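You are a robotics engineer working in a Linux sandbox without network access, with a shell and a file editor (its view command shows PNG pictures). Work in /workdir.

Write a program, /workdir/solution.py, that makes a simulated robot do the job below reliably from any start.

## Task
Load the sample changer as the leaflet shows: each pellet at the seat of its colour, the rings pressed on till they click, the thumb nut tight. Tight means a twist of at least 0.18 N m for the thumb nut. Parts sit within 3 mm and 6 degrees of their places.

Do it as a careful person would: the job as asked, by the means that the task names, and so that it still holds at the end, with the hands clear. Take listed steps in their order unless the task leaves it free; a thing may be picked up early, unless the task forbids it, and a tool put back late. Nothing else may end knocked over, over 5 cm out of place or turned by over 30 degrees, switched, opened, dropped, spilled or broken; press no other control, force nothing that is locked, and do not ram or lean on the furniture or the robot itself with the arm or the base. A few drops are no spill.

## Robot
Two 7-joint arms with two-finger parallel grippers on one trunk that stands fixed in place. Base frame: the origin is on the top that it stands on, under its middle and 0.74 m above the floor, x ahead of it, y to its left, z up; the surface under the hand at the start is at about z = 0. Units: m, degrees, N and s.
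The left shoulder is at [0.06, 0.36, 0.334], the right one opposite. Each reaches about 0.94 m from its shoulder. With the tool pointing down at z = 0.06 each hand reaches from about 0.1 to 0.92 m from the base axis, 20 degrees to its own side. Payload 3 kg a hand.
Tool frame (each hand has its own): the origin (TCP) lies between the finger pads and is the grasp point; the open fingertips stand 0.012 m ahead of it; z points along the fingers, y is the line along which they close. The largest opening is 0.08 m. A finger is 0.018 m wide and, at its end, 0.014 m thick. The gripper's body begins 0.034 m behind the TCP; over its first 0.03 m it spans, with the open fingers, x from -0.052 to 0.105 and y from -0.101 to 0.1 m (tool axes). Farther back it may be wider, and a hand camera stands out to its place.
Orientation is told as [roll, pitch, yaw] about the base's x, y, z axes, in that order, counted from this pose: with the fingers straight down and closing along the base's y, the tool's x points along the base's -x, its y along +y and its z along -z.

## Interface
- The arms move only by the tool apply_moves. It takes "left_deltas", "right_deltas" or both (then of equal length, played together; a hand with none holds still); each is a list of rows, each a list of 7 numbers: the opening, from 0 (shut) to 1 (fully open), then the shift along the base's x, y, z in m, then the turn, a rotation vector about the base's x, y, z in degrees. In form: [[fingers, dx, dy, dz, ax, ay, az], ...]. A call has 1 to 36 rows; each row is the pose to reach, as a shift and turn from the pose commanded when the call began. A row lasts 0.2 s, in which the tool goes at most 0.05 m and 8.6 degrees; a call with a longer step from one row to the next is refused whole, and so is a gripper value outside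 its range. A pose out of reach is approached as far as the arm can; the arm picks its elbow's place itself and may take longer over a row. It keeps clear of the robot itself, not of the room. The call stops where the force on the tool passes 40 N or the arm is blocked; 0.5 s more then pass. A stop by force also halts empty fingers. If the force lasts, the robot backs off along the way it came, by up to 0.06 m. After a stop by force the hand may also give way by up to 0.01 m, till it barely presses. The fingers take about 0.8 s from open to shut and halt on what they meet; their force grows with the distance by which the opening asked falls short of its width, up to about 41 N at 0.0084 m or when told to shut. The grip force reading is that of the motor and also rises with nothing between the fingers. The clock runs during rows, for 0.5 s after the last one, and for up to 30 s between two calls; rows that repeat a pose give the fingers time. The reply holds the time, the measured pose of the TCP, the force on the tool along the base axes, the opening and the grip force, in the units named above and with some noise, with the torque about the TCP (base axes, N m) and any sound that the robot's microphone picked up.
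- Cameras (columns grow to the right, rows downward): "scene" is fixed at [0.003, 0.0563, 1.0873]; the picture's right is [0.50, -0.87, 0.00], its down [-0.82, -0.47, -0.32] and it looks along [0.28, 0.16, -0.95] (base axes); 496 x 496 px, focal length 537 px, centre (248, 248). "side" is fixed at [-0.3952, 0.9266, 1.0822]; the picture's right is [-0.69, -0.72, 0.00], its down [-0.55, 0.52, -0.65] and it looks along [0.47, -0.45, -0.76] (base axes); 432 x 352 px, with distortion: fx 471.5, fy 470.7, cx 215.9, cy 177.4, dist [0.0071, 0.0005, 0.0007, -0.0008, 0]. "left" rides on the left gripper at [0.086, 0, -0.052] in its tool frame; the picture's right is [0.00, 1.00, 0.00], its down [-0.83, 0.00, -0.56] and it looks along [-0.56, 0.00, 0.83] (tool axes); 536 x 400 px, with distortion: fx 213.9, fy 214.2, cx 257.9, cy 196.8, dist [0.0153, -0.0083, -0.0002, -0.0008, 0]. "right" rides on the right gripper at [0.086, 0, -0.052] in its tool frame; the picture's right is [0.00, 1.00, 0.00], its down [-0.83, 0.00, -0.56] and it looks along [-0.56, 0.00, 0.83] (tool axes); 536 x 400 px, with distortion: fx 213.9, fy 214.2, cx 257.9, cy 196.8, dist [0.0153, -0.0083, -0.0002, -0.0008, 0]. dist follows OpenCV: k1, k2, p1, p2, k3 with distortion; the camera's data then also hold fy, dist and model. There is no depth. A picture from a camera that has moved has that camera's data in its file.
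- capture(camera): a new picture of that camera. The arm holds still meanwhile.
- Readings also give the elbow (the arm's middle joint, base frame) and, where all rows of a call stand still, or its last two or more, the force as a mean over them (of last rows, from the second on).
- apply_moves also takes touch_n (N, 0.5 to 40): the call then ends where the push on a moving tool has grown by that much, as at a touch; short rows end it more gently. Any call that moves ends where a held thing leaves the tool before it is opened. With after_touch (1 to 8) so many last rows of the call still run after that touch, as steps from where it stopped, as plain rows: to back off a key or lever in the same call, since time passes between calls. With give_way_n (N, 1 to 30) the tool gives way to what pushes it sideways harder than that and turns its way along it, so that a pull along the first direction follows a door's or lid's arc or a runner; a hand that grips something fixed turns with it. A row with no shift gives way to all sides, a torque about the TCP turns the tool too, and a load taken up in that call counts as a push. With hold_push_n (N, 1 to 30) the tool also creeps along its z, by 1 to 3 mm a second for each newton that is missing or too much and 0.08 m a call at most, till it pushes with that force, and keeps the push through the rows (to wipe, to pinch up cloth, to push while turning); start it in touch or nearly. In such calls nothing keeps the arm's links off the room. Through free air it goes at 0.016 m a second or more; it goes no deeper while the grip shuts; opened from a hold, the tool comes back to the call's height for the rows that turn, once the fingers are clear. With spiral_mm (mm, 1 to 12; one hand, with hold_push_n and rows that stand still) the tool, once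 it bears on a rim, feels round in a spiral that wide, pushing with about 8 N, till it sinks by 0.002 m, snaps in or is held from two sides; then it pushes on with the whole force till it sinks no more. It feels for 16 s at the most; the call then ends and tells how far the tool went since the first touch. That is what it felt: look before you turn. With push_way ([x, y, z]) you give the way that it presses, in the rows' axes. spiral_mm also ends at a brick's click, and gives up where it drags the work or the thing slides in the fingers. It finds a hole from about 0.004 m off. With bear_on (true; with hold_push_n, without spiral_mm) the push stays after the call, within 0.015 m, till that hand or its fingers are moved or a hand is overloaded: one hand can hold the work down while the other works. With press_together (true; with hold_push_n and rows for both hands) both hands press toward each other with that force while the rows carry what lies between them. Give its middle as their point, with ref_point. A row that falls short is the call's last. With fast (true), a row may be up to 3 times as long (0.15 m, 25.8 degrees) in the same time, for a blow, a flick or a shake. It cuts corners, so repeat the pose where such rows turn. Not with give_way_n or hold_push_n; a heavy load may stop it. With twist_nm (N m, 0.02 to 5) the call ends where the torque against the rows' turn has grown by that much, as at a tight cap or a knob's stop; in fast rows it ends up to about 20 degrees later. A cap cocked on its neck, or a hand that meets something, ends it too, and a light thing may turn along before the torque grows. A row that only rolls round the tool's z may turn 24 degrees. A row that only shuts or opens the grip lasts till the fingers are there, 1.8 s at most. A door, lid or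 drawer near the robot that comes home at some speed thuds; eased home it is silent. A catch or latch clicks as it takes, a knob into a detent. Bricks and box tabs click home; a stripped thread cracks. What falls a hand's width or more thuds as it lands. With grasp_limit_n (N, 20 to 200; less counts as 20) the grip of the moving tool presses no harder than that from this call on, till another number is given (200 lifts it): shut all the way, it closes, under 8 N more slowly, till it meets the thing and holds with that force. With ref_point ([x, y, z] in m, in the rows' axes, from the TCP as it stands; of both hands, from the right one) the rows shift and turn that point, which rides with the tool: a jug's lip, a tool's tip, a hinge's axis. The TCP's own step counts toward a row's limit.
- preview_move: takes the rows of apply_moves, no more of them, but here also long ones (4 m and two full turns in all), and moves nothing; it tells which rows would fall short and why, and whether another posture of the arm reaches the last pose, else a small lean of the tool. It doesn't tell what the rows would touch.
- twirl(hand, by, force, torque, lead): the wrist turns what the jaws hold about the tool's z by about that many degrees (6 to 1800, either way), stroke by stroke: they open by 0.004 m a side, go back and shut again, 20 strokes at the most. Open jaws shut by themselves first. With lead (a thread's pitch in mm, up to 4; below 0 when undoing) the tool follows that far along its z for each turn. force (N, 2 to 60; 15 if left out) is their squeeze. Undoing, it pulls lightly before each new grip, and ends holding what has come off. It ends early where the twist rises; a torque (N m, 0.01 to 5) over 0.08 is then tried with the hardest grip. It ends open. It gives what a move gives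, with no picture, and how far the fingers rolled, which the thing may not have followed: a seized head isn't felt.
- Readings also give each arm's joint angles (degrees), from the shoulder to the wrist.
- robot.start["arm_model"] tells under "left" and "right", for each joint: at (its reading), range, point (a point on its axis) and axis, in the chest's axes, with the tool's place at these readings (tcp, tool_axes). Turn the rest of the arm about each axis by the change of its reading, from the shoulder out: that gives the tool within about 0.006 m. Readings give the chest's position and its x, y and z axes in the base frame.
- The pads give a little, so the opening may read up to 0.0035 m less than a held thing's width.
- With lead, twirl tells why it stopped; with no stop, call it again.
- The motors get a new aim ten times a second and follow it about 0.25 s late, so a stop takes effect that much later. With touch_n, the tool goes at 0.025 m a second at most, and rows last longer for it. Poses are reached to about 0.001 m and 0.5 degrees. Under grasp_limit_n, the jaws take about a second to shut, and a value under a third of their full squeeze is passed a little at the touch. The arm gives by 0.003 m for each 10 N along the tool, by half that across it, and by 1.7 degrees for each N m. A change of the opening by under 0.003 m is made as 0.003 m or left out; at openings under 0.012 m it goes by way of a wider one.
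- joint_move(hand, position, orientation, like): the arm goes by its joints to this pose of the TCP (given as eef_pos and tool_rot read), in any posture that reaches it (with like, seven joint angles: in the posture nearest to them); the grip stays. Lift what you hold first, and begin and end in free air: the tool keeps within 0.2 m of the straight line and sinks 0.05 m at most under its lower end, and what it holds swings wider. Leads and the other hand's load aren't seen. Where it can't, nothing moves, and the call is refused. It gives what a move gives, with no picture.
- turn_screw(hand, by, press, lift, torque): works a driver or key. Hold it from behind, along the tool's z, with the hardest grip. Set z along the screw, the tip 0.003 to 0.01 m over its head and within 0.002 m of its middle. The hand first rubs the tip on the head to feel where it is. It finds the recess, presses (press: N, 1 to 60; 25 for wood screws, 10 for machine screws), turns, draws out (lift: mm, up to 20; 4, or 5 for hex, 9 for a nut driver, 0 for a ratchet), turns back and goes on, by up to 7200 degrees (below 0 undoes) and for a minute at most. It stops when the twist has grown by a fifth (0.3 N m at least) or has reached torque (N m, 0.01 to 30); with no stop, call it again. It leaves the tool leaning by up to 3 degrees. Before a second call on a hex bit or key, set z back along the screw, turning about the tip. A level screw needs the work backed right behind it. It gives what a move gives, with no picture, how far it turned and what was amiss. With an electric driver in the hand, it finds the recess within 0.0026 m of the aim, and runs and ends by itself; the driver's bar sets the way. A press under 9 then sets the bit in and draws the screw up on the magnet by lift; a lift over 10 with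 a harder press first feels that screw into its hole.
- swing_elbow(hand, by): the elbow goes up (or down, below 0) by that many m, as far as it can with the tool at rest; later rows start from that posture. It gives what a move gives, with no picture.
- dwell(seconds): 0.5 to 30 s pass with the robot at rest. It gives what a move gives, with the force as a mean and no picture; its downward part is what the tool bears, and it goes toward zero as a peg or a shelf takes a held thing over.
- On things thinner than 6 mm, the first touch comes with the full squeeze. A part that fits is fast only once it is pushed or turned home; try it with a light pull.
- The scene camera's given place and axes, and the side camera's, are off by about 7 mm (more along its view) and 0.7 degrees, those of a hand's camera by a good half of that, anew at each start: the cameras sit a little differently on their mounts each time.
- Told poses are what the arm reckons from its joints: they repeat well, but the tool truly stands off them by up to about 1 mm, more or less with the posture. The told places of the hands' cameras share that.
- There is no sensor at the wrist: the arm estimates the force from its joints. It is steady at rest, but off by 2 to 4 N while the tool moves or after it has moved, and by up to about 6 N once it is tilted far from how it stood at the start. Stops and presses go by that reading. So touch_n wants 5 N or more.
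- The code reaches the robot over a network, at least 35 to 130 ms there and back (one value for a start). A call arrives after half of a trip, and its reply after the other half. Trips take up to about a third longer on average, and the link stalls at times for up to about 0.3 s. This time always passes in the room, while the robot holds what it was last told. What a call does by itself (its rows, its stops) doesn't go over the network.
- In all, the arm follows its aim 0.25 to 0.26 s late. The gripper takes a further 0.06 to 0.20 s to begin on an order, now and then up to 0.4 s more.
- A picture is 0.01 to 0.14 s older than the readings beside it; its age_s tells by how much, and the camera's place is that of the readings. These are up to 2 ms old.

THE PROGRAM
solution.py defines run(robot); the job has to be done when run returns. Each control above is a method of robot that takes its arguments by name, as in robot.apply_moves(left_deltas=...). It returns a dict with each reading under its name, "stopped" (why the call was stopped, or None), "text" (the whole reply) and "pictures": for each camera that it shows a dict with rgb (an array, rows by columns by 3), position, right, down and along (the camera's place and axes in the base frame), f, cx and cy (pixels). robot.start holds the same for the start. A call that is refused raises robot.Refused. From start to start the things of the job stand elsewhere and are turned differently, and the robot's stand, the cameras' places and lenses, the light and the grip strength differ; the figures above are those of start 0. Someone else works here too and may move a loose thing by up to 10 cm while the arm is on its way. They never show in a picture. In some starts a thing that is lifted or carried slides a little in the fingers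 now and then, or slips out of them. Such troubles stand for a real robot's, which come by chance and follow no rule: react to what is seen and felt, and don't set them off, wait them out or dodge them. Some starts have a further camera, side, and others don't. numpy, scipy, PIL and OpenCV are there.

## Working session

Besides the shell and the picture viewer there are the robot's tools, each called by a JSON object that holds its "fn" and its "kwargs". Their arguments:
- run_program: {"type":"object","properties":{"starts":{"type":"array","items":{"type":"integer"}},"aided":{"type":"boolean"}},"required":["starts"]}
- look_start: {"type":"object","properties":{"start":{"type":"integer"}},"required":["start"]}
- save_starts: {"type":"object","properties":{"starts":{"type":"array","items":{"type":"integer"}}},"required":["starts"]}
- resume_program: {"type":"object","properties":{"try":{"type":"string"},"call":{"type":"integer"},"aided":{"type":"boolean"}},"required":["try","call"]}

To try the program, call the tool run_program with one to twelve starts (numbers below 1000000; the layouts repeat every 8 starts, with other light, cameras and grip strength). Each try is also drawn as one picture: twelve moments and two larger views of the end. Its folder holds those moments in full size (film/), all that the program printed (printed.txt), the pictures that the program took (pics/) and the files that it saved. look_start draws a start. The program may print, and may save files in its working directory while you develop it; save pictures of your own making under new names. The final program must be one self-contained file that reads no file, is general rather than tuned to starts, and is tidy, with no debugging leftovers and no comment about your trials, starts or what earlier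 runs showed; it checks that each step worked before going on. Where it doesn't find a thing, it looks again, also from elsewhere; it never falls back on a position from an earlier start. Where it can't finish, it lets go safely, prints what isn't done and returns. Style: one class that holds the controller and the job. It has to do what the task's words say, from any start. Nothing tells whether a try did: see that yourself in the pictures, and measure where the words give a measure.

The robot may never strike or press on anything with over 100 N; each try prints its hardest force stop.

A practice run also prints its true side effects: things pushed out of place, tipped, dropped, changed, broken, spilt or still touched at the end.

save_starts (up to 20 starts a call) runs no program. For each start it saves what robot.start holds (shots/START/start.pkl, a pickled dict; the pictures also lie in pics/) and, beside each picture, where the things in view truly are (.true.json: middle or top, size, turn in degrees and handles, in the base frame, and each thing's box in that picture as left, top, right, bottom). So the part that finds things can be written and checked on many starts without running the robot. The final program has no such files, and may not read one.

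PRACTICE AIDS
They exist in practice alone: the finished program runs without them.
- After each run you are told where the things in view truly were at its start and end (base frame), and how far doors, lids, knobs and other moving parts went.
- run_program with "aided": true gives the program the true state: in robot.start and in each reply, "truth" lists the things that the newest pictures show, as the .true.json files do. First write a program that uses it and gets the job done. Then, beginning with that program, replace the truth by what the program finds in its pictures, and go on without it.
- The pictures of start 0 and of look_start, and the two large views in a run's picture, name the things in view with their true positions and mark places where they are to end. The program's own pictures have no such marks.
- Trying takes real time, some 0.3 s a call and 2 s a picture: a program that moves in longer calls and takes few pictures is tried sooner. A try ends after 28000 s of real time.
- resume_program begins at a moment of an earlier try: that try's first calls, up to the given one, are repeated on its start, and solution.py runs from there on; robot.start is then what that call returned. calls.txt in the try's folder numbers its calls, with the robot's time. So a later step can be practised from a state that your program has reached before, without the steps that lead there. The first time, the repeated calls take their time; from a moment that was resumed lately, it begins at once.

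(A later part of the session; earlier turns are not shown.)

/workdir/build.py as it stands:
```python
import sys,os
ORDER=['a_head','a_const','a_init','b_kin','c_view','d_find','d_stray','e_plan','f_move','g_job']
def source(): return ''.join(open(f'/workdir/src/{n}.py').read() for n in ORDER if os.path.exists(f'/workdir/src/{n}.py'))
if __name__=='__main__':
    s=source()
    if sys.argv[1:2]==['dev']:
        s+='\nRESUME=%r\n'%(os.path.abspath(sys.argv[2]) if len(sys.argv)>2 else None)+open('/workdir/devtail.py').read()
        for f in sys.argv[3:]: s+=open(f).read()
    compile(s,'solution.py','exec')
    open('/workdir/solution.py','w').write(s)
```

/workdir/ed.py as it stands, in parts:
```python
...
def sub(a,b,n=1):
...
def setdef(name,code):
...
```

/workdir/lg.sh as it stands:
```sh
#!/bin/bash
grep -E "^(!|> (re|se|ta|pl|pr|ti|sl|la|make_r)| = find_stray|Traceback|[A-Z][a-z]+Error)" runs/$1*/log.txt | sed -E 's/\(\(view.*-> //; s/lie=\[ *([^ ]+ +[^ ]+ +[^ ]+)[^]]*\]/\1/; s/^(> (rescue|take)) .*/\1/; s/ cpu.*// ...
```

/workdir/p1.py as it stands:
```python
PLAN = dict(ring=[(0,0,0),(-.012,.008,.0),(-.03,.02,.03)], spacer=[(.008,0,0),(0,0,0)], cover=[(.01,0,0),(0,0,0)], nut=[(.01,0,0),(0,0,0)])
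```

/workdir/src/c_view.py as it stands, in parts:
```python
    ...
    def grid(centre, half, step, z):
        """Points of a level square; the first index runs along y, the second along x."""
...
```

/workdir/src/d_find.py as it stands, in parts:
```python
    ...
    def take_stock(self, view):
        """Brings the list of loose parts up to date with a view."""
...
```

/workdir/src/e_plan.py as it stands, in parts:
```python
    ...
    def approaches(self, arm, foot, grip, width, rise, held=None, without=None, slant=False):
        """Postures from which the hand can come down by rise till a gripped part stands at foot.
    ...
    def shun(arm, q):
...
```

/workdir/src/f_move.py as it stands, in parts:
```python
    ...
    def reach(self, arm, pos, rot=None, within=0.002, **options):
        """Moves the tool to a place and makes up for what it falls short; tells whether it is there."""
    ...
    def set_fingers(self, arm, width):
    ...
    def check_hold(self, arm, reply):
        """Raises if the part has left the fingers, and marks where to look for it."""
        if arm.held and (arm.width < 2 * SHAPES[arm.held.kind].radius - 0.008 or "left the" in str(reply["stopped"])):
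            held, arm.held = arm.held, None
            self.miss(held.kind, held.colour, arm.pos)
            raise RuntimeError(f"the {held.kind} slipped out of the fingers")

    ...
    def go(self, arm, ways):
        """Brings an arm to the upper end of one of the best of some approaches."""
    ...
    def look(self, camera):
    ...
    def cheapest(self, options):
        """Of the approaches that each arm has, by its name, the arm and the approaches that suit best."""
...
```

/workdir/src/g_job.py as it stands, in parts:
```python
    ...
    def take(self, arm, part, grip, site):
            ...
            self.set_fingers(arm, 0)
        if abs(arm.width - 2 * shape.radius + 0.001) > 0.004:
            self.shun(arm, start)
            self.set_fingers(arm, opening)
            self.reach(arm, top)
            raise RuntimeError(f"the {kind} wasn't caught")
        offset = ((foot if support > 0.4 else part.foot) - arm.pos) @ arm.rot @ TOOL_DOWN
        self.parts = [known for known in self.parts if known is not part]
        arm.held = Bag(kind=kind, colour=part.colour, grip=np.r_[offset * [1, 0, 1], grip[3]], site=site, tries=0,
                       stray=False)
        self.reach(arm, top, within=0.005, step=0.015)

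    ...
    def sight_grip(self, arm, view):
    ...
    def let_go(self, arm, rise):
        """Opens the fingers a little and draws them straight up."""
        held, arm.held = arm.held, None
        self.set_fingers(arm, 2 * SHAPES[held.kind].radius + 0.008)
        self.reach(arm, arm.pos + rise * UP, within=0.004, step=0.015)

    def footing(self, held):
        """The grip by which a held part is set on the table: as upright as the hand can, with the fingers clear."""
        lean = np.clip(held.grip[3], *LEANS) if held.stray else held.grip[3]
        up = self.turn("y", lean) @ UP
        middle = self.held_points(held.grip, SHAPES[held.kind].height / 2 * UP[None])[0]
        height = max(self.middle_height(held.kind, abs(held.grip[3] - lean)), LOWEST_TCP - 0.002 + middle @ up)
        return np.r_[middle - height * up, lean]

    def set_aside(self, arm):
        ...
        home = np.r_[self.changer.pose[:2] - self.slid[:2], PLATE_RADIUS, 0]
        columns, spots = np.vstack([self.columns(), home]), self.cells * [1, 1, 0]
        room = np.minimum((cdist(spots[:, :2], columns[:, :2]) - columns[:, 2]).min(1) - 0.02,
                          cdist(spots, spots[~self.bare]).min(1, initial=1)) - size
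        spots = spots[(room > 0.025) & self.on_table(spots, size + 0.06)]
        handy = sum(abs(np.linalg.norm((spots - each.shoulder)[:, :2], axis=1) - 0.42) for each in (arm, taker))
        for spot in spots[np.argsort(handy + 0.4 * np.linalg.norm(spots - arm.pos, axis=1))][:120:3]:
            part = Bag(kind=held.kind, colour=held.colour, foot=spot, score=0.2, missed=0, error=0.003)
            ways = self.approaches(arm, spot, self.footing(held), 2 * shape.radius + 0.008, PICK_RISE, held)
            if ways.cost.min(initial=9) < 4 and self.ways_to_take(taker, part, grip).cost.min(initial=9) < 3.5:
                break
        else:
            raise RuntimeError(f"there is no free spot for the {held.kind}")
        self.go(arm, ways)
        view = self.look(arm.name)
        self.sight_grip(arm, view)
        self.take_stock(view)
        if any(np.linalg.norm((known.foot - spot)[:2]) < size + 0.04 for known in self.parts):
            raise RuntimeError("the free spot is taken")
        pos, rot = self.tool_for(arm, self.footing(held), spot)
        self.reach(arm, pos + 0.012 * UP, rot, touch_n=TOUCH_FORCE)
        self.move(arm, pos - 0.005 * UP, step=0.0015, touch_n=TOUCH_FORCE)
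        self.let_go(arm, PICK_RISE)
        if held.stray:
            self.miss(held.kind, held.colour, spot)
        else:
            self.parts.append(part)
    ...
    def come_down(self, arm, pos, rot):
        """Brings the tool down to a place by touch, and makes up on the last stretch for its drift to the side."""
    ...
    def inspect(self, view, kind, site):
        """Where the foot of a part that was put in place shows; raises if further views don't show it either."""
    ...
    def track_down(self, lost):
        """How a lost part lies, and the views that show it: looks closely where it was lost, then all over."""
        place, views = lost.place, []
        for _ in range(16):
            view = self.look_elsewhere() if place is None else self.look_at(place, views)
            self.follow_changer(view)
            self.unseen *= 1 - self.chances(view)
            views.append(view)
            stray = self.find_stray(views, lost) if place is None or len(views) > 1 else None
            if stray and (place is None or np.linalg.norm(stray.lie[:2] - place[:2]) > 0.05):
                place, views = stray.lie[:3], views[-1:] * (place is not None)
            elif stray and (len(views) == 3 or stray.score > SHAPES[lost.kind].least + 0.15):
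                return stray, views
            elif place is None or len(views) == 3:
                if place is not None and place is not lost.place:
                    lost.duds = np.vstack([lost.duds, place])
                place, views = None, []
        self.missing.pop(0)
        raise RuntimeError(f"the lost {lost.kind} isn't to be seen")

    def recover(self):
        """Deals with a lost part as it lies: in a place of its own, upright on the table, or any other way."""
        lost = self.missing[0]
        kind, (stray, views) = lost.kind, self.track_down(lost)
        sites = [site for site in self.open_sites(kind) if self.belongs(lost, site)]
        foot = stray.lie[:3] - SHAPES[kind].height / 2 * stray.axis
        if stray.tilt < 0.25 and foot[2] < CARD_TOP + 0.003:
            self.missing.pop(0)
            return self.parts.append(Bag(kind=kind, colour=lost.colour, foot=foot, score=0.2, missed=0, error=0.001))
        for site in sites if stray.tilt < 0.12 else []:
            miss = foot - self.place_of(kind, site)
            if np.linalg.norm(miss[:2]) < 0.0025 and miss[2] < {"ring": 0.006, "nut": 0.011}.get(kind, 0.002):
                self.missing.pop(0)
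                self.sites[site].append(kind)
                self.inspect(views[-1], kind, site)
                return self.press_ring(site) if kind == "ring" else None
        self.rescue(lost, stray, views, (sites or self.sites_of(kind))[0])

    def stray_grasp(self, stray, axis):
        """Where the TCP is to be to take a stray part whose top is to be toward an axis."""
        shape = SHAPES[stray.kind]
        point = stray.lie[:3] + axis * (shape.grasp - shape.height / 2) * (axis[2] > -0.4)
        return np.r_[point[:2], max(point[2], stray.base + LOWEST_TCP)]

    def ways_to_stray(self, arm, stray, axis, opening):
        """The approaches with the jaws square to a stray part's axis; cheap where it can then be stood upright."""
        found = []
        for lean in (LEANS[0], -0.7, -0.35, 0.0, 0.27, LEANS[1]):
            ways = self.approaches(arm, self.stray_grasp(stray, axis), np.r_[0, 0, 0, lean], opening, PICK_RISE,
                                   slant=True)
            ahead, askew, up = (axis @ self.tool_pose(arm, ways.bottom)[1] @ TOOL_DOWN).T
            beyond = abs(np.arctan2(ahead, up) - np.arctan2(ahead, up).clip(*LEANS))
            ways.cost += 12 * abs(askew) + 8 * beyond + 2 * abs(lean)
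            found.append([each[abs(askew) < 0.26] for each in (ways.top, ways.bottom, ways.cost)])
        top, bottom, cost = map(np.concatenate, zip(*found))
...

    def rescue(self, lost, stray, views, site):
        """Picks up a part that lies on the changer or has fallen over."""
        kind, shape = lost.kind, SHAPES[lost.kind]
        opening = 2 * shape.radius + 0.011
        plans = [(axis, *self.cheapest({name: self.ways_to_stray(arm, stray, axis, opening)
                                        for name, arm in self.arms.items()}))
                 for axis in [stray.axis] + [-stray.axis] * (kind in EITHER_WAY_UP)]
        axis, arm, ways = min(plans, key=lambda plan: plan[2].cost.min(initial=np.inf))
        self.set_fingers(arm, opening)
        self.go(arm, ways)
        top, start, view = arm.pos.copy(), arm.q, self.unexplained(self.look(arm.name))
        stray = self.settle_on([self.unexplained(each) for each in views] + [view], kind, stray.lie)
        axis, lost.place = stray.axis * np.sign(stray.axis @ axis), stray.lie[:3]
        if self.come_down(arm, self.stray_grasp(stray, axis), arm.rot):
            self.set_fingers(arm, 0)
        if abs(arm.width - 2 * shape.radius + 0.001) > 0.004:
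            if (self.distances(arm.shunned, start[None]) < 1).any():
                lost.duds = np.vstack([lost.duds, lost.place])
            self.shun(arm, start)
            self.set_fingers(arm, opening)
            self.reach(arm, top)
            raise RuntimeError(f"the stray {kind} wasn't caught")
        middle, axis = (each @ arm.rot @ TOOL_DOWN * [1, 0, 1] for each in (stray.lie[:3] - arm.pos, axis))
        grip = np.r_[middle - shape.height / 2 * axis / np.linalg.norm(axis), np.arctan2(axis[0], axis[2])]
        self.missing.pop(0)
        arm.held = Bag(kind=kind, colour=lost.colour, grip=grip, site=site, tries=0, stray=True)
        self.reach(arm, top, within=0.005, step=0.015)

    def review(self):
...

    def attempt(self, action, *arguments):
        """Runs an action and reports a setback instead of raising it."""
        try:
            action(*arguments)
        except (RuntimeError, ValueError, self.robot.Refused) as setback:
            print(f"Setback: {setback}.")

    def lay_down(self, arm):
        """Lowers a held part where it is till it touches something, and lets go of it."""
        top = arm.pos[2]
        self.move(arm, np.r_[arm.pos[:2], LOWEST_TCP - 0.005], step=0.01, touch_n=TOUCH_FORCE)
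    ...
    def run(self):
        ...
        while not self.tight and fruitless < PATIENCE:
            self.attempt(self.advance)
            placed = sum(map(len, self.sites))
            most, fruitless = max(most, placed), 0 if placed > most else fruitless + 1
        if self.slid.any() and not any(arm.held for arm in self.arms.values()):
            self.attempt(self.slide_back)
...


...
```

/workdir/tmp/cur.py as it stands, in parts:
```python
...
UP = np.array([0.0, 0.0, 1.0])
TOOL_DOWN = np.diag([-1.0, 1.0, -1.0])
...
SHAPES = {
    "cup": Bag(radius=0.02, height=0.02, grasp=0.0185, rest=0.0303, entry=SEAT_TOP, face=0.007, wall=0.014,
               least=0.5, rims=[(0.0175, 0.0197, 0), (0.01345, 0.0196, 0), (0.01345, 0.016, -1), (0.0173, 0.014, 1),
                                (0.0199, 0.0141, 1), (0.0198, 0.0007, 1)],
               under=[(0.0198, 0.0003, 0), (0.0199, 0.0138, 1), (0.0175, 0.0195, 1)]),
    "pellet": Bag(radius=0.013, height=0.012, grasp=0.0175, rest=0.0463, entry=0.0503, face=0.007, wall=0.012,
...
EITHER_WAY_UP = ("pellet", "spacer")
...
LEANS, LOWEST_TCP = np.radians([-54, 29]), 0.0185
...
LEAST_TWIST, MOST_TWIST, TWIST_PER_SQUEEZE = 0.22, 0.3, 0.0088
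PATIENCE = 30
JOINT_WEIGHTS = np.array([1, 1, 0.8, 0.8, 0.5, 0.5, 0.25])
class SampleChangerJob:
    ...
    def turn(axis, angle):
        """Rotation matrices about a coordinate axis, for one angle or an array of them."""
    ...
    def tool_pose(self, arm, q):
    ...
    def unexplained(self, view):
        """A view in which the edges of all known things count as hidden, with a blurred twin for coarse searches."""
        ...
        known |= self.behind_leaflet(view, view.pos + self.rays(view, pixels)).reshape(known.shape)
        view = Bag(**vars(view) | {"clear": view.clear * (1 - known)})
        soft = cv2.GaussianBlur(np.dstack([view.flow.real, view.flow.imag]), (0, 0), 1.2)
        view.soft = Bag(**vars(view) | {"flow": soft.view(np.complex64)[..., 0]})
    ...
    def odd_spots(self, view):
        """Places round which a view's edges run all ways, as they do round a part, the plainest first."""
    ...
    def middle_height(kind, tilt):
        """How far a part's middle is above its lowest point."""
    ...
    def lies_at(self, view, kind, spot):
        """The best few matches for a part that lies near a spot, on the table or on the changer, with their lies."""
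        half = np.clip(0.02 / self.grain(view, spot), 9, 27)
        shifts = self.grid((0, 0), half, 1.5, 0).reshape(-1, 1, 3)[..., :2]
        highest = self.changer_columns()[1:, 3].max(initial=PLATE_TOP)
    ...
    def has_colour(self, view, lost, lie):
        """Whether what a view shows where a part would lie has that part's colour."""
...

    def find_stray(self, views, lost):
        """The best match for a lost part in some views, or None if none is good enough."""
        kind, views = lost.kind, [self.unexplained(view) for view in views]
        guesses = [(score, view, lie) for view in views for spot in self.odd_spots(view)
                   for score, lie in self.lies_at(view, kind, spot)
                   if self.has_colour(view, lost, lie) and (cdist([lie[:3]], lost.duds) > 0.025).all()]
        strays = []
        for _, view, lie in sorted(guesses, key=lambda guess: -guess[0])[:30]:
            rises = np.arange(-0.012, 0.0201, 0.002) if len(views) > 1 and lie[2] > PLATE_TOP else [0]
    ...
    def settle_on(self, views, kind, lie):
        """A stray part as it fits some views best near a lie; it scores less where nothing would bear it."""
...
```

```bash
cd /workdir; ./lg.sh 031
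```

```text
> make_room ({ring colour=black foot=[0.084 0.046 0. ] score=0.272 missed=0 error=0.003})|> take|! DROP ring 0 0 0
> recover ()|  {ring 0.207 0.198 0.055 axis=[0.189 0.029 0.981] tilt=0.193 base=0.043 score=0.710}|  {ring 0.207 0.197 0.055 axis=[0.163 0.037 0.985] tilt=0.168 base=0.043 score=0.698}|> rescue|> place (right)|> set_aside (right)
> recover ()|  {ring 0.223 0.029 0.008 axis=[-0.019 0.001 0.999] tilt=0.019 base=-0.000 score=0.899}|> review ()|> take|! DROP ring -0.012 0.008 0.0
> recover ()|  {ring 0.264 0.241 0.051 axis=[-0.550 0.834 -0.000] tilt=1.571 base=0.030 score=0.602}|  {ring 0.264 0.242 0.050 axis=[ 0.542 -0.840 -0.000] tilt=1.572 base=0.029 score=0.647}|  {ring 0.264 0.241 0.050 axis=[-0.547 0.836 0.001] tilt=1.57 base=0.029 score=0.711}|> rescue|! rescue the left arm finds no free way|! recover the left arm finds no free way
> recover ()|  {ring 0.263 0.242 0.050 axis=[ 0.554 -0.832 -0.004 ] tilt=1.575 base=0.029 score=0.759}|  {ring 0.264 0.242 0.050 axis=[ 0.543 -0.839 -0.000] tilt=1.571 base=0.029 score=0.693}|  {ring 0.264 0.242 0.051 axis=[ 0.539 -0.842 0.007] tilt=1.563 base=0.030 score=0.658}|> rescue|! rescue the left arm finds no free way|! recover the left arm finds no free way
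> recover ()|  {ring 0.263 0.242 0.051 axis=[ 0.554 -0.832 -0.005] tilt=1.577 base=0.030 score=0.581}|  {ring 0.263 0.242 0.051 axis=[ 0.556 -0.831 0.009] tilt=1.561 base=0.030 score=0.658}|  {ring 0.264 0.242 0.051 axis=[ 0.538 -0.842 0.001 ] tilt=1.57 base=0.030 score=0.719}|> rescue|! rescue the left arm finds no free way|! recover the left arm finds no free way
> recover ()|  {ring 0.264 0.242 0.050 axis=[ 0.566 -0.823 0.025] tilt=1.546 base=0.029 score=0.672}|  {ring 0.264 0.242 0.050 axis=[ 0.553 -0.833 0.007] tilt=1.563 base=0.029 score=0.567}|  {ring 0.264 0.242 0.050 axis=[ 0.546 -0.837 0.002] tilt=1.568 base=0.029 score=0.662}|> rescue|! rescue the left arm finds no free way|! recover the left arm finds no free way
> recover ()|  {ring 0.264 0.242 0.050 axis=[ 0.553 -0.833 0.012] tilt=1.559 base=0.029 score=0.705}|  {ring 0.264 0.241 0.051 axis=[ 0.550 -0.834 0.006] tilt=1.564 base=0.030 score=0.718}|  {ring 0.264 0.241 0.051 axis=[-0.55 0.835 -0.008] tilt=1.58 base=0.030 score=0.748}|> rescue|! rescue the left arm finds no free way|! recover the left arm finds no free way
> recover ()|  {ring 0.264 0.242 0.050 axis=[ 0.552 -0.833 0.004 ] tilt=1.567 base=0.029 score=0.699}|  {ring 0.264 0.242 0.051 axis=[ 0.548 -0.836 -0.002] tilt=1.573 base=0.029 score=0.800}|  {ring 0.264 0.241 0.051 axis=[ 0.550 -0.835 0.000] tilt=1.57 base=0.030 score=0.777}|> rescue|! rescue the left arm finds no free way|! recover the left arm finds no free way
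> recover ()|  {ring 0.264 0.242 0.050 axis=[ 0.549 -0.835 0.013] tilt=1.558 base=0.029 score=0.728}|  {ring 0.264 0.241 0.051 axis=[ 0.55 -0.835 0.006] tilt=1.564 base=0.030 score=0.713}|  {ring 0.264 0.241 0.051 axis=[-0.547 0.836 -0.008] tilt=1.579 base=0.030 score=0.757}|> rescue|! rescue the left arm finds no free way|! recover the left arm finds no free way
> recover ()|  {ring 0.264 0.242 0.050 axis=[ 0.549 -0.835 0.002] tilt=1.568 base=0.029 score=0.681}|  {ring 0.264 0.242 0.051 axis=[ 0.547 -0.836 -0.002] tilt=1.574 base=0.030 score=0.805}|  {ring 0.264 0.241 0.051 axis=[ 0.547 -0.836 -0.000] tilt=1.571 base=0.030 score=0.778}|> rescue|! rescue the left arm finds no free way|! recover the left arm finds no free way
> recover ()|  {ring 0.264 0.242 0.050 axis=[ 0.553 -0.833 0.010] tilt=1.56 base=0.029 score=0.708}|  {ring 0.264 0.241 0.051 axis=[ 0.550 -0.835 0.006] tilt=1.564 base=0.030 score=0.713}|  {ring 0.264 0.241 0.051 axis=[-0.550 0.834 -0.005] tilt=1.576 base=0.030 score=0.753}|> rescue|! rescue the left arm finds no free way|! recover the left arm finds no free way
> recover ()|  {ring 0.264 0.242 0.050 axis=[ 0.548 -0.835 0.004] tilt=1.566 base=0.029 score=0.694}|  {ring 0.264 0.242 0.050 axis=[ 0.548 -0.836 -0.002] tilt=1.573 base=0.029 score=0.830}|> rescue|! rescue the left arm finds no free way|! recover the left arm finds no free way
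> recover ()|  {ring 0.264 0.242 0.051 axis=[ 0.553 -0.832 0.003] tilt=1.568 base=0.029 score=0.704}|  {ring 0.264 0.242 0.050 axis=[ 0.549 -0.835 0.010] tilt=1.56 base=0.029 score=0.685}|  {ring 0.264 0.241 0.051 axis=[-0.551 0.834 -0.001] tilt=1.573 base=0.030 score=0.752}|> rescue|! rescue the left arm finds no free way|! recover the left arm finds no free way
> recover ()|  {ring 0.264 0.242 0.050 axis=[ 0.553 -0.832 0.011] tilt=1.559 base=0.029 score=0.724}|  {ring 0.264 0.241 0.051 axis=[ 0.549 -0.835 0.007] tilt=1.563 base=0.030 score=0.731}|  {ring 0.264 0.241 0.051 axis=[-0.548 0.835 -0.005] tilt=1.576 base=0.030 score=0.760}|> rescue|! rescue the left arm finds no free way|! recover the left arm finds no free way
> recover ()|  {ring 0.264 0.242 0.051 axis=[ 0.553 -0.832 0.003] tilt=1.567 base=0.029 score=0.688}|  {ring 0.264 0.242 0.051 axis=[ 0.547 -0.837 -0.006] tilt=1.578 base=0.030 score=0.815}|> rescue|! rescue the left arm finds no free way|! recover the left arm finds no free way
> recover ()|  {ring 0.263 0.242 0.051 axis=[ 0.550 -0.834 0.009 ] tilt=1.562 base=0.029 score=0.735}|  {ring 0.263 0.242 0.051 axis=[ 0.550 -0.834 0.009] tilt=1.561 base=0.029 score=0.675}|  {ring 0.264 0.241 0.051 axis=[-0.547 0.837 -0.006] tilt=1.577 base=0.030 score=0.725}|> rescue|! rescue the left arm finds no free way|! recover the left arm finds no free way
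> recover ()|  {ring 0.264 0.242 0.050 axis=[ 0.547 -0.836 0.009] tilt=1.561 base=0.029 score=0.717}|  {ring 0.264 0.241 0.051 axis=[ 0.551 -0.834 0.008] tilt=1.562 base=0.030 score=0.710}|  {ring 0.264 0.241 0.051 axis=[-0.552 0.833 -0.006] tilt=1.578 base=0.030 score=0.734}|> rescue|! rescue the left arm finds no free way|! recover the left arm finds no free way
> recover ()|  {ring 0.264 0.242 0.050 axis=[ 0.551 -0.833 0.003] tilt=1.567 base=0.029 score=0.686}|  {ring 0.264 0.241 0.051 axis=[ 0.548 -0.836 -0.002] tilt=1.574 base=0.030 score=0.813}|> rescue|! rescue the left arm finds no free way|! recover the left arm finds no free way
> recover ()|  {ring 0.263 0.242 0.051 axis=[ 0.546 -0.837 0.004] tilt=1.566 base=0.030 score=0.774}|  {ring 0.263 0.242 0.051 axis=[ 0.548 -0.836 0.005] tilt=1.565 base=0.030 score=0.726}|  {ring 0.264 0.241 0.052 axis=[-0.552 0.833 -0.002] tilt=1.573 base=0.031 score=0.739}|> rescue|! rescue the left arm finds no free way|! recover the left arm finds no free way
> recover ()|  {ring 0.264 0.242 0.050 axis=[ 0.553 -0.832 0.012] tilt=1.559 base=0.029 score=0.713}|  {ring 0.264 0.241 0.051 axis=[ 0.552 -0.833 0.01 ] tilt=1.561 base=0.029 score=0.704}|  {ring 0.264 0.241 0.051 axis=[-0.547 0.837 -0.006] tilt=1.577 base=0.030 score=0.765}|> rescue|! rescue the left arm finds no free way|! recover the left arm finds no free way
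> recover ()|  {ring 0.264 0.242 0.050 axis=[ 0.549 -0.835 0.005] tilt=1.565 base=0.029 score=0.691}|  {ring 0.264 0.242 0.050 axis=[ 0.546 -0.837 -0.002] tilt=1.573 base=0.029 score=0.812}|> rescue|! rescue the left arm finds no free way|! recover the left arm finds no free way
> recover ()|  {ring 0.263 0.242 0.050 axis=[ 0.545 -0.838 0.011 ] tilt=1.56 base=0.029 score=0.738}|  {ring 0.263 0.241 0.051 axis=[ 0.544 -0.838 0.01 ] tilt=1.561 base=0.029 score=0.708}|  {ring 0.263 0.241 0.051 axis=[-0.545 0.838 -0.003] tilt=1.574 base=0.030 score=0.721}|> rescue|! rescue the left arm finds no free way|! recover the left arm finds no free way
> recover ()|  {ring 0.264 0.242 0.050 axis=[ 0.554 -0.832 0.014 ] tilt=1.557 base=0.029 score=0.706}|  {ring 0.264 0.241 0.051 axis=[ 0.548 -0.836 0.006] tilt=1.565 base=0.030 score=0.706}|  {ring 0.264 0.241 0.051 axis=[-0.545 0.838 -0.007] tilt=1.578 base=0.030 score=0.763}|> rescue|! rescue the left arm finds no free way|! recover the left arm finds no free way
> recover ()|  {ring 0.264 0.242 0.050 axis=[ 0.552 -0.833 0.005] tilt=1.565 base=0.029 score=0.672}|  {ring 0.264 0.242 0.050 axis=[ 0.542 -0.839 0.001] tilt=1.569 base=0.029 score=0.829}|> rescue|! rescue the left arm finds no free way|! recover the left arm finds no free way
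> recover ()|  {ring 0.264 0.242 0.050 axis=[ 0.547 -0.836 0.012 ] tilt=1.559 base=0.029 score=0.733}|  {ring 0.264 0.242 0.050 axis=[ 0.549 -0.835 0.014] tilt=1.557 base=0.029 score=0.696}|  {ring 0.264 0.241 0.051 axis=[-0.548 0.836 -0.004] tilt=1.575 base=0.030 score=0.739}|> rescue|! rescue the left arm finds no free way|! recover the left arm finds no free way|
```

```bash
cd /workdir; cat > e17.py <<'E'
from ed import *
sub('''        view = Bag(**vars(view) | {"clear": view.clear * (1 - known)})
''','''        view = Bag(**vars(view) | {"clear": view.clear * (1 - known), "whole": view})
''')
sub('''    def find_stray(self, views, lost):
        """The best match for a lost part in some views, or None if none is good enough."""
        kind, views = lost.kind, [self.unexplained(view) for view in views]
        guesses = [(score, view, lie) for view in views for spot in self.odd_spots(view)
                   for score, lie in self.lies_at(view, kind, spot)
                   if self.has_colour(view, lost, lie) and (cdist([lie[:3]], lost.duds) > 0.025).all()]
        strays = []
''','''    def guess_lies(self, view, lost):
        """The matches for a lost part in one view, each with that view and its lie."""
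        return [(score, view, lie) for spot in self.odd_spots(view) for score, lie in self.lies_at(view, lost.kind, spot)
                if self.has_colour(view, lost, lie) and (cdist([lie[:3]], lost.duds) > 0.025).all()]

    def find_stray(self, views, kind):
        """Of the guesses that some views hold, the one that all bear out best, or None if none is good enough."""
        guesses, strays = [guess for view in views for guess in view.guesses], []
''')
sub('''            views.append(view)
            stray = self.find_stray(views, lost) if''','''            views.append(self.unexplained(view))
            views[-1].guesses = self.guess_lies(views[-1], lost)
            stray = self.find_stray(views, lost.kind) if''')
sub("self.inspect(views[-1], kind, site)\n                return","self.inspect(views[-1].whole, kind, site)\n                return")
sub("shifts = self.grid((0, 0), half, 1.5, 0)","shifts = self.grid((0, 0), half, 1.8, 0)")
setdef('stray_grasp','''
    def holds_for(self, stray):
        """How a stray part can be held: round its wall, with its top toward an axis, or else by its two faces."""
        shape = SHAPES[stray.kind]
        holds = [Bag(axis=axis, width=2 * shape.radius, by_faces=False,
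                     offset=axis * (shape.grasp - shape.height / 2) * (axis[2] > -0.4))
                 for axis in [stray.axis] + [-stray.axis] * (stray.kind in EITHER_WAY_UP)]
        holds.append(Bag(axis=stray.axis, width=shape.height, by_faces=True, offset=0.6 * shape.radius * UP))
        for hold in holds:
            hold.offset[2] = max(hold.offset[2], stray.base + LOWEST_TCP - stray.lie[2])
        return holds
''')
setdef('ways_to_stray','''
    def ways_to_stray(self, arm, stray, hold):
        """The approaches that suit a hold; those are cheap after which the part can be stood upright."""
        found = []
        for lean in (LEANS[0], -0.7, -0.35, 0.0, 0.27, LEANS[1]):
            ways = self.approaches(arm, stray.lie[:3] + hold.offset, np.r_[0, 0, 0, lean], hold.width + 0.011,
                                   PICK_RISE, slant=True)
            ahead, across, up = (hold.axis @ self.tool_pose(arm, ways.bottom)[1] @ TOOL_DOWN).T
            askew = np.hypot(ahead, up) if hold.by_faces else abs(across)
            beyond = 2.2 if hold.by_faces else abs(np.arctan2(ahead, up) - np.arctan2(ahead, up).clip(*LEANS))
            ways.cost += 12 * askew + 8 * beyond + 2 * abs(lean)
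            found.append([each[askew < 0.3] for each in (ways.top, ways.bottom, ways.cost)])
        top, bottom, cost = map(np.concatenate, zip(*found))
        return Bag(top=top, bottom=bottom, cost=cost)
''')
setdef('rescue','''
    def rescue(self, lost, stray, views, site):
        """Picks up a part that lies on the changer or has fallen over."""
        kind = lost.kind
        plans = [(hold, *self.cheapest({name: self.ways_to_stray(arm, stray, hold) for name, arm in self.arms.items()}))
                 for hold in self.holds_for(stray)]
        hold, arm, ways = min(plans, key=lambda plan: plan[2].cost.min(initial=np.inf))
        self.set_fingers(arm, hold.width + 0.011)
        self.go(arm, ways)
        top, start = arm.pos.copy(), arm.q
        lost.place = self.settle_on(views + [self.unexplained(self.look(arm.name))], kind, stray.lie).lie[:3]
        arrived = self.come_down(arm, lost.place + hold.offset, arm.rot)
        if arrived:
            self.set_fingers(arm, 0)
        if abs(arm.width - hold.width + 0.001) > 0.004:
            if arrived and stray.score < SHAPES[kind].least:
                lost.duds = np.vstack([lost.duds, lost.place])
            self.shun(arm, start)
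            self.set_fingers(arm, hold.width + 0.011)
            self.reach(arm, top)
            raise RuntimeError(f"the stray {kind} wasn't caught")
        middle, axis = (each @ arm.rot @ TOOL_DOWN for each in (lost.place - arm.pos, hold.axis))
        lean = 0.0 if hold.by_faces else np.arctan2(axis[0], axis[2])
        grip = np.r_[middle * [1, 0, 1] - self.turn("y", lean) @ UP * SHAPES[kind].height / 2, lean]
        self.missing.pop(0)
        arm.held = Bag(kind=kind, colour=lost.colour, grip=grip, width=hold.width, site=site, tries=0, stray=hold)
        self.reach(arm, top, within=0.005, step=0.015)
''')
sub('''grip=np.r_[offset * [1, 0, 1], grip[3]], site=site, tries=0,
                       stray=False)''','''grip=np.r_[offset * [1, 0, 1], grip[3]], width=2 * shape.radius,
                       site=site, tries=0, stray=None)''')
sub("arm.width < 2 * SHAPES[arm.held.kind].radius - 0.008","arm.width < arm.held.width - 0.008")
sub("self.set_fingers(arm, 2 * SHAPES[held.kind].radius + 0.008)","self.set_fingers(arm, held.width + 0.008)")
sub("self.footing(held), 2 * shape.radius + 0.008, PICK_RISE","self.footing(held), held.width + 0.008, PICK_RISE")
sub('''        height = max(self.middle_height(held.kind, abs(held.grip[3] - lean)), LOWEST_TCP - 0.002 + middle @ up)
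''','''        tilt = np.pi / 2 if held.stray and held.stray.by_faces else abs(held.grip[3] - lean)
        height = max(self.middle_height(held.kind, tilt), LOWEST_TCP - 0.002 + middle @ up)
''')
sub('''        view = self.look(arm.name)
        self.sight_grip(arm, view)
        self.take_stock(view)
''','''        view = self.look(arm.name)
        if not held.stray:
            self.sight_grip(arm, view)
        self.take_stock(view)
''')
setdef('attempt','''
    def attempt(self, action, *arguments):
        """Runs an action; reports a setback instead of raising it, and tells whether there was none."""
        try:
            action(*arguments)
        except (RuntimeError, ValueError, self.robot.Refused) as setback:
            print(f"Setback: {setback}.")
            return False
        return True
''')
sub('''            self.attempt(self.advance)
            placed = sum(map(len, self.sites))
            most, fruitless = max(most, placed), 0 if placed > most else fruitless + 1
''','''            fruitless += 1 if self.attempt(self.advance) else 3
            if sum(map(len, self.sites)) > most:
                most, fruitless = most + 1, 0
''')
sub("PATIENCE = 30","PATIENCE = 45")
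E
python e17.py; grep -n "^state" runs/031*/log.txt | sed -n 4,6p; grep -n -A1 "DROP" runs/031*/log.txt | tail -1; sed -i 's/; echo$/ | head -${2:-14}; echo/' lg.sh; tail -c 120 lg.sh
```

```text
120:state 78
120-state 78
\1/g; s/ +/ /g; s/= find_stray//' | cut -c1-140 | tr '\n' '|' | sed 's/|> recover/\n> recover/g' | head -${2:-14}; echo
```

```bash
cd /workdir; sed -i 's/; echo$//' lg.sh; echo "PLAN = dict(ring=[(-.03,.02,.03)], spacer=[(.008,0,0),(0,0,0)], cover=[(.01,0,0),(0,0,0)], nut=[(.01,0,0),(0,0,0)])" > p1.py
python build.py dev runs/031_start104/state78.pkl m4.py p1.py
```

```text
(no output)
```

{"fn": "resume_program", "kwargs": {"try": "031_start104", "call": 491}}

```text
start 104: the program ran to its end; ended at 2763 s after 714 calls; force stops 1, the hardest at 40 N; side effects: none; picture: runs/032_start104/film.png
truly, at the start (base frame, m): sample changer middle [0.237, 0.25, 0.046], turned -103.0 degrees; sample cup middle [0.214, 0.411, 0.01], turned -94.0 degrees; blue pellet middle [0.404, 0.387, 0.012], turned -91.0 degrees; sample cup middle [0.136, 0.476, 0.01], turned -80.0 degrees; red pellet middle [0.397, 0.558, 0.012], turned -91.0 degrees; sample cup middle [0.295, 0.576, 0.01], turned -92.0 degrees; green pellet middle [0.395, 0.33, 0.012], turned -91.0 degrees; sample cup middle [0.336, 0.642, 0.01], turned -117.0 degrees; yellow pellet middle [0.405, 0.501, 0.012], turned -91.0 degrees; sample cup middle [0.243, 0.707, 0.01], turned -108.0 degrees; purple pellet middle [0.396, 0.444, 0.012], turned -91.0 degrees; white spacer middle [0.416, 0.149, 0.017], turned -103.0 degrees; dust cover middle [0.425, -0.055, 0.009], turned -74.0 degrees; snap ring middle [0.088, 0.202, 0.008], turned 167.0 degrees; snap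 ring middle [0.26, -0.012, 0.008], turned -179.0 degrees; snap ring middle [0.085, 0.046, 0.008], turned 169.0 degrees
truly, at the end (base frame, m): sample changer middle [0.237, 0.249, 0.046], turned -104.0 degrees; sample cup middle [0.178, 0.264, 0.04], turned -174.0 degrees; blue pellet middle [0.178, 0.263, 0.052], turned -20.0 degrees; sample cup middle [0.232, 0.31, 0.04], turned -90.0 degrees; red pellet middle [0.205, 0.197, 0.052], turned -43.0 degrees; sample cup middle [0.205, 0.197, 0.04], turned -137.0 degrees; green pellet middle [0.276, 0.203, 0.052], turned -97.0 degrees; sample cup middle [0.276, 0.202, 0.04], turned 67.0 degrees; yellow pellet middle [0.293, 0.273, 0.052], turned 39.0 degrees; sample cup middle [0.293, 0.273, 0.04], turned -34.0 degrees; purple pellet middle [0.233, 0.31, 0.052], turned 160.0 degrees; white spacer middle [0.416, 0.149, 0.017], turned -103.0 degrees; dust cover middle [0.425, -0.055, 0.009], turned -74.0 degrees; snap ring middle [0.088, 0.202, 0.008], turned 167.0 degrees; snap ring middle [0.293, 0.273, 0.052], turned 174.0 degrees; snap ring middle [0.261, 0.245, 0.051], turned 25.0 degrees
Setback: the stray ring wasn't caught.
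Setback: the stray ring wasn't caught.
Setback: the stray ring wasn't caught.
Setback: the stray ring wasn't caught.
Setback: the stray ring wasn't caught.
Setback: the stray ring wasn't caught.
Setback: the stray ring wasn't caught.
Setback: the stray ring wasn't caught.
Setback: the stray ring wasn't caught.
Setback: the stray ring wasn't caught.
Setback: the stray ring wasn't caught.
Setback: the stray ring wasn't caught.
Setback: the stray ring wasn't caught.
Setback: the stray ring wasn't caught.
Setback: the stray ring wasn't caught.
Setback: the stray ring wasn't caught.
Setback: the stray ring wasn't caught.
Setback: the stray ring wasn't caught.
Setback: the stray ring wasn't caught.
Setback: the stray ring wasn't caught.
Giving up. Not done: 2 x ring, 1 x spacer, 1 x cover, 1 x nut, tightening the nut.
calls 714 real 1788 cpu 990
```

```bash
cd /workdir; ./lg.sh 032 22 | cut -c1-420
```

```text
> recover ()|  {ring 0.239 0.225 0.052 axis=[-0.605 -0.795 -0.013] tilt=1.584 base=0.031 score=0.704}|  {ring 0.239 0.225 0.051 axis=[0.605 0.796 0.005] tilt=1.565 base=0.030 score=0.75}|> rescue|> place (right)|> set_aside (right)
> recover ()|  {ring 0.216 0.032 0.021 axis=[0.675 0.737 0.004] tilt=1.566 base=-3.553e-05 score=0.790}|  {ring 0.216 0.032 0.021 axis=[0.673 0.739 0.003] tilt=1.567 base=0.000 score=0.834}|> rescue|> place (right)|> set_aside (right)
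> recover ()|  {ring 0.219 0.028 0.008 axis=[-0.010 0.000 0.999] tilt=0.010 base=-0.000 score=0.907}|> review ()|> take|! DROP ring -0.03 0.02 0.03
> recover ()|  {ring 0.261 0.244 0.051 axis=[-0.435 0.900 0.003] tilt=1.568 base=0.030 score=0.682}|  {ring 0.260 0.244 0.051 axis=[-0.431 0.902 0.003] tilt=1.567 base=0.030 score=0.690}|> rescue|! rescue the stray ring wasn't caught|! recover the stray ring wasn't caught
> recover ()|  {ring 0.261 0.245 0.051 axis=[ 0.431 -0.902 -0.004] tilt=1.576 base=0.030 score=0.831}|> rescue|! rescue the stray ring wasn't caught|! recover the stray ring wasn't caught
> recover ()|  {ring 0.261 0.244 0.051 axis=[-0.434 0.900 0.001] tilt=1.569 base=0.030 score=0.717}|  {ring 0.261 0.244 0.051 axis=[-0.433 0.901 0.000] tilt=1.57 base=0.030 score=0.702}|> rescue|! rescue the stray ring wasn't caught|! recover the stray ring wasn't caught
> recover ()|  {ring 0.261 0.245 0.051 axis=[ 0.431 -0.902 -0.004] tilt=1.575 base=0.030 score=0.822}|> rescue|! rescue the stray ring wasn't caught|! recover the stray ring wasn't caught
> recover ()|  {ring 0.260 0.244 0.050 axis=[ 0.436 -0.899 0.001] tilt=1.57 base=0.029 score=0.849}|> rescue|! rescue the stray ring wasn't caught|! recover the stray ring wasn't caught
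> recover ()|  {ring 0.260 0.244 0.051 axis=[-0.431 0.902 0.002] tilt=1.569 base=0.030 score=0.598}|  {ring 0.261 0.244 0.050 axis=[-0.449 0.892 -0.026] tilt=1.597 base=0.029 score=0.697}|> rescue|! rescue the stray ring wasn't caught|! recover the stray ring wasn't caught
> recover ()|  {ring 0.261 0.244 0.051 axis=[ 0.436 -0.899 0.001] tilt=1.569 base=0.030 score=0.837}|> rescue|! rescue the stray ring wasn't caught|! recover the stray ring wasn't caught
> recover ()|  {ring 0.260 0.244 0.051 axis=[-0.430 0.902 0.003] tilt=1.567 base=0.030 score=0.600}|  {ring 0.261 0.244 0.050 axis=[-0.451 0.891 -0.022] tilt=1.594 base=0.029 score=0.709}|> rescue|! rescue the stray ring wasn't caught|! recover the stray ring wasn't caught
> recover ()|  {ring 0.260 0.244 0.051 axis=[ 0.432 -0.901 -0.004] tilt=1.575 base=0.029 score=0.837}|> rescue|! rescue the stray ring wasn't caught|! recover the stray ring wasn't caught
> recover ()|  {ring 0.261 0.244 0.051 axis=[-0.433 0.901 0.002] tilt=1.569 base=0.030 score=0.722}|  {ring 0.261 0.244 0.051 axis=[-0.432 0.901 0.001] tilt=1.569 base=0.030 score=0.706}|> rescue|! rescue the stray ring wasn't caught|! recover the stray ring wasn't caught
> recover ()|  {ring 0.260 0.244 0.051 axis=[ 0.439 -0.898 0.002] tilt=1.568 base=0.029 score=0.853}|> rescue|! rescue the stray ring wasn't caught|! recover the stray ring wasn't caught
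> recover ()|  {ring 0.260 0.244 0.051 axis=[ 0.423 -0.905 -0.007] tilt=1.579 base=0.029 score=0.736}|  {ring 0.261 0.244 0.051 axis=[-0.431 0.901 0.003] tilt=1.567 base=0.030 score=0.750}|> rescue|! rescue the stray ring wasn't caught|! recover the stray ring wasn't caught
> recover ()|  {ring 0.261 0.244 0.051 axis=[-0.448 0.893 0.003] tilt=1.567 base=0.030 score=0.681}|  {ring 0.261 0.244 0.050 axis=[-0.447 0.894 0.019] tilt=1.551 base=0.029 score=0.714}|> rescue|! rescue the stray ring wasn't caught|! recover the stray ring wasn't caught
> recover ()|  {ring 0.260 0.244 0.050 axis=[ 0.438 -0.898 0.001] tilt=1.569 base=0.029 score=0.846}|> rescue|! rescue the stray ring wasn't caught|! recover the stray ring wasn't caught
> recover ()|  {ring 0.261 0.244 0.051 axis=[-0.435 0.900 0.003] tilt=1.567 base=0.030 score=0.724}|  {ring 0.261 0.244 0.051 axis=[-0.434 0.900 0.002] tilt=1.568 base=0.030 score=0.726}|> rescue|! rescue the stray ring wasn't caught|! recover the stray ring wasn't caught
> recover ()|  {ring 0.260 0.244 0.050 axis=[ 0.438 -0.898 0.004 ] tilt=1.567 base=0.029 score=0.847}|> rescue|! rescue the stray ring wasn't caught|! recover the stray ring wasn't caught
> recover ()|  {ring 0.260 0.244 0.050 axis=[ 0.433 -0.901 -0.002] tilt=1.573 base=0.029 score=0.839}|> rescue|! rescue the stray ring wasn't caught|! recover the stray ring wasn't caught
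> recover ()|  {ring 0.261 0.244 0.050 axis=[ 0.435 -0.900 -0.001] tilt=1.573 base=0.029 score=0.837}|> rescue|! rescue the stray ring wasn't caught|! recover the stray ring wasn't caught
> recover ()|  {ring 0.260 0.244 0.050 axis=[-0.427 0.903 0.005] tilt=1.565 base=0.029 score=0.748}|  {ring 0.261 0.244 0.051 axis=[-0.438 0.899 0.006] tilt=1.564 base=0.030 score=0.717}|> rescue|! rescue the stray ring wasn't caught|! recover the stray ring wasn't caught
```

```bash
cd /workdir; grep -B6 "! rescue" runs/032*/log.txt | grep -E "n10 |g0.00|STOP" | sed -E 's/ t[0-9]+ r[0-9.]+ apply//; s/\{[^}]*\}//; s/STOP.*/STOP/; s/ +/ /g' | head -12; grep -n "force on the tool" runs/032*/log.txt | grep -v touch | cut -c1-330 | head -3; python - <<'E'
import re
for l in open('/workdir/runs/032_start104/log.txt'):
    if 'STOP' in l and 'touch_n' not in l: print(l[:300])
E
```

```text
 #113 l n10 g0.35 d[ -0.4 0.2 -27.6] -> [261.2 244.8 73.6] [-0.4 0. 32.7] F[-0.1 1.1 5.4] w0.0278 STOP
 #144 l n10 g0.35 d[ -0.3 0. -28.5] -> [261.7 245.6 73.7] [ 0.3 -0.2 -149.2] F[ 1. -2. 4.4] w0.0278 STOP
 #174 l n10 g0.35 d[-12.4 -4.5 -24.8] -> [267.6 246.9 76.1] [ -0.1 -28.8 -159.9] F[ 0.1 -2. 4.1] w0.0278 STOP
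 #203 l n10 g0.35 d[-19.4 -11.7 -16.2] -> [270.5 250.4 73.4] [ 0. 53.9 30. ] F[-1.5 -0.2 3.1] w0.0278 STOP
 #233 l n10 g0.35 d[ -0.2 0.1 -28.2] -> [261.4 246.1 73.5] [-0.2 -0.1 20.5] F[-0.1 -0.1 7.2] w0.0278 STOP
 #268 l n10 g0.35 d[-15.6 -8.9 -21.6] -> [268.5 249.2 75. ] [ 0. 40.3 30. ] F[-1.4 -1.7 3.1] w0.0278 STOP
 #298 l n10 g0.35 d[ -0.2 0. -28.1] -> [261.1 246.3 73.7] [ 0.1 0.3 -170.7] F[-1.6 -0.9 6.4] w0.0278 STOP
 #335 l n10 g0.35 d[-10. -9.2 -24.5] -> [264.8 247.6 72.4] [ 0.2 -28.9 -140. ] F[-1.4 -0.9 1.3] w0.0278 STOP
 #363 l n10 g0.35 d[-22.1 -4.1 -16.3] -> [276.2 248.1 75.1] [-0.4 54.1 9.7] F[-0.5 -1.3 3.4] w0.0278 STOP
 #392 l n10 g0.35 d[-17.6 -3. -21.1] -> [270.5 246.2 75.8] [-0.1 40.1 10.2] F[ 1.5 -0.2 4.8] w0.0278 STOP
 #418 r n10 g0.35 d[-15.4 -8.8 -21.3] -> [266.9 249.3 73.5] [ 0. 40.2 30. ] F[-2. 0.3 4.5] w0.0278 STOP
 #447 l n10 g0.35 d[ -6.7 -2.4 -27.1] -> [264.6 247. 75.1] [ 0.3 -15.4 -159.8] F[-0.6 -2. 4.5] w0.0278 STOP
```

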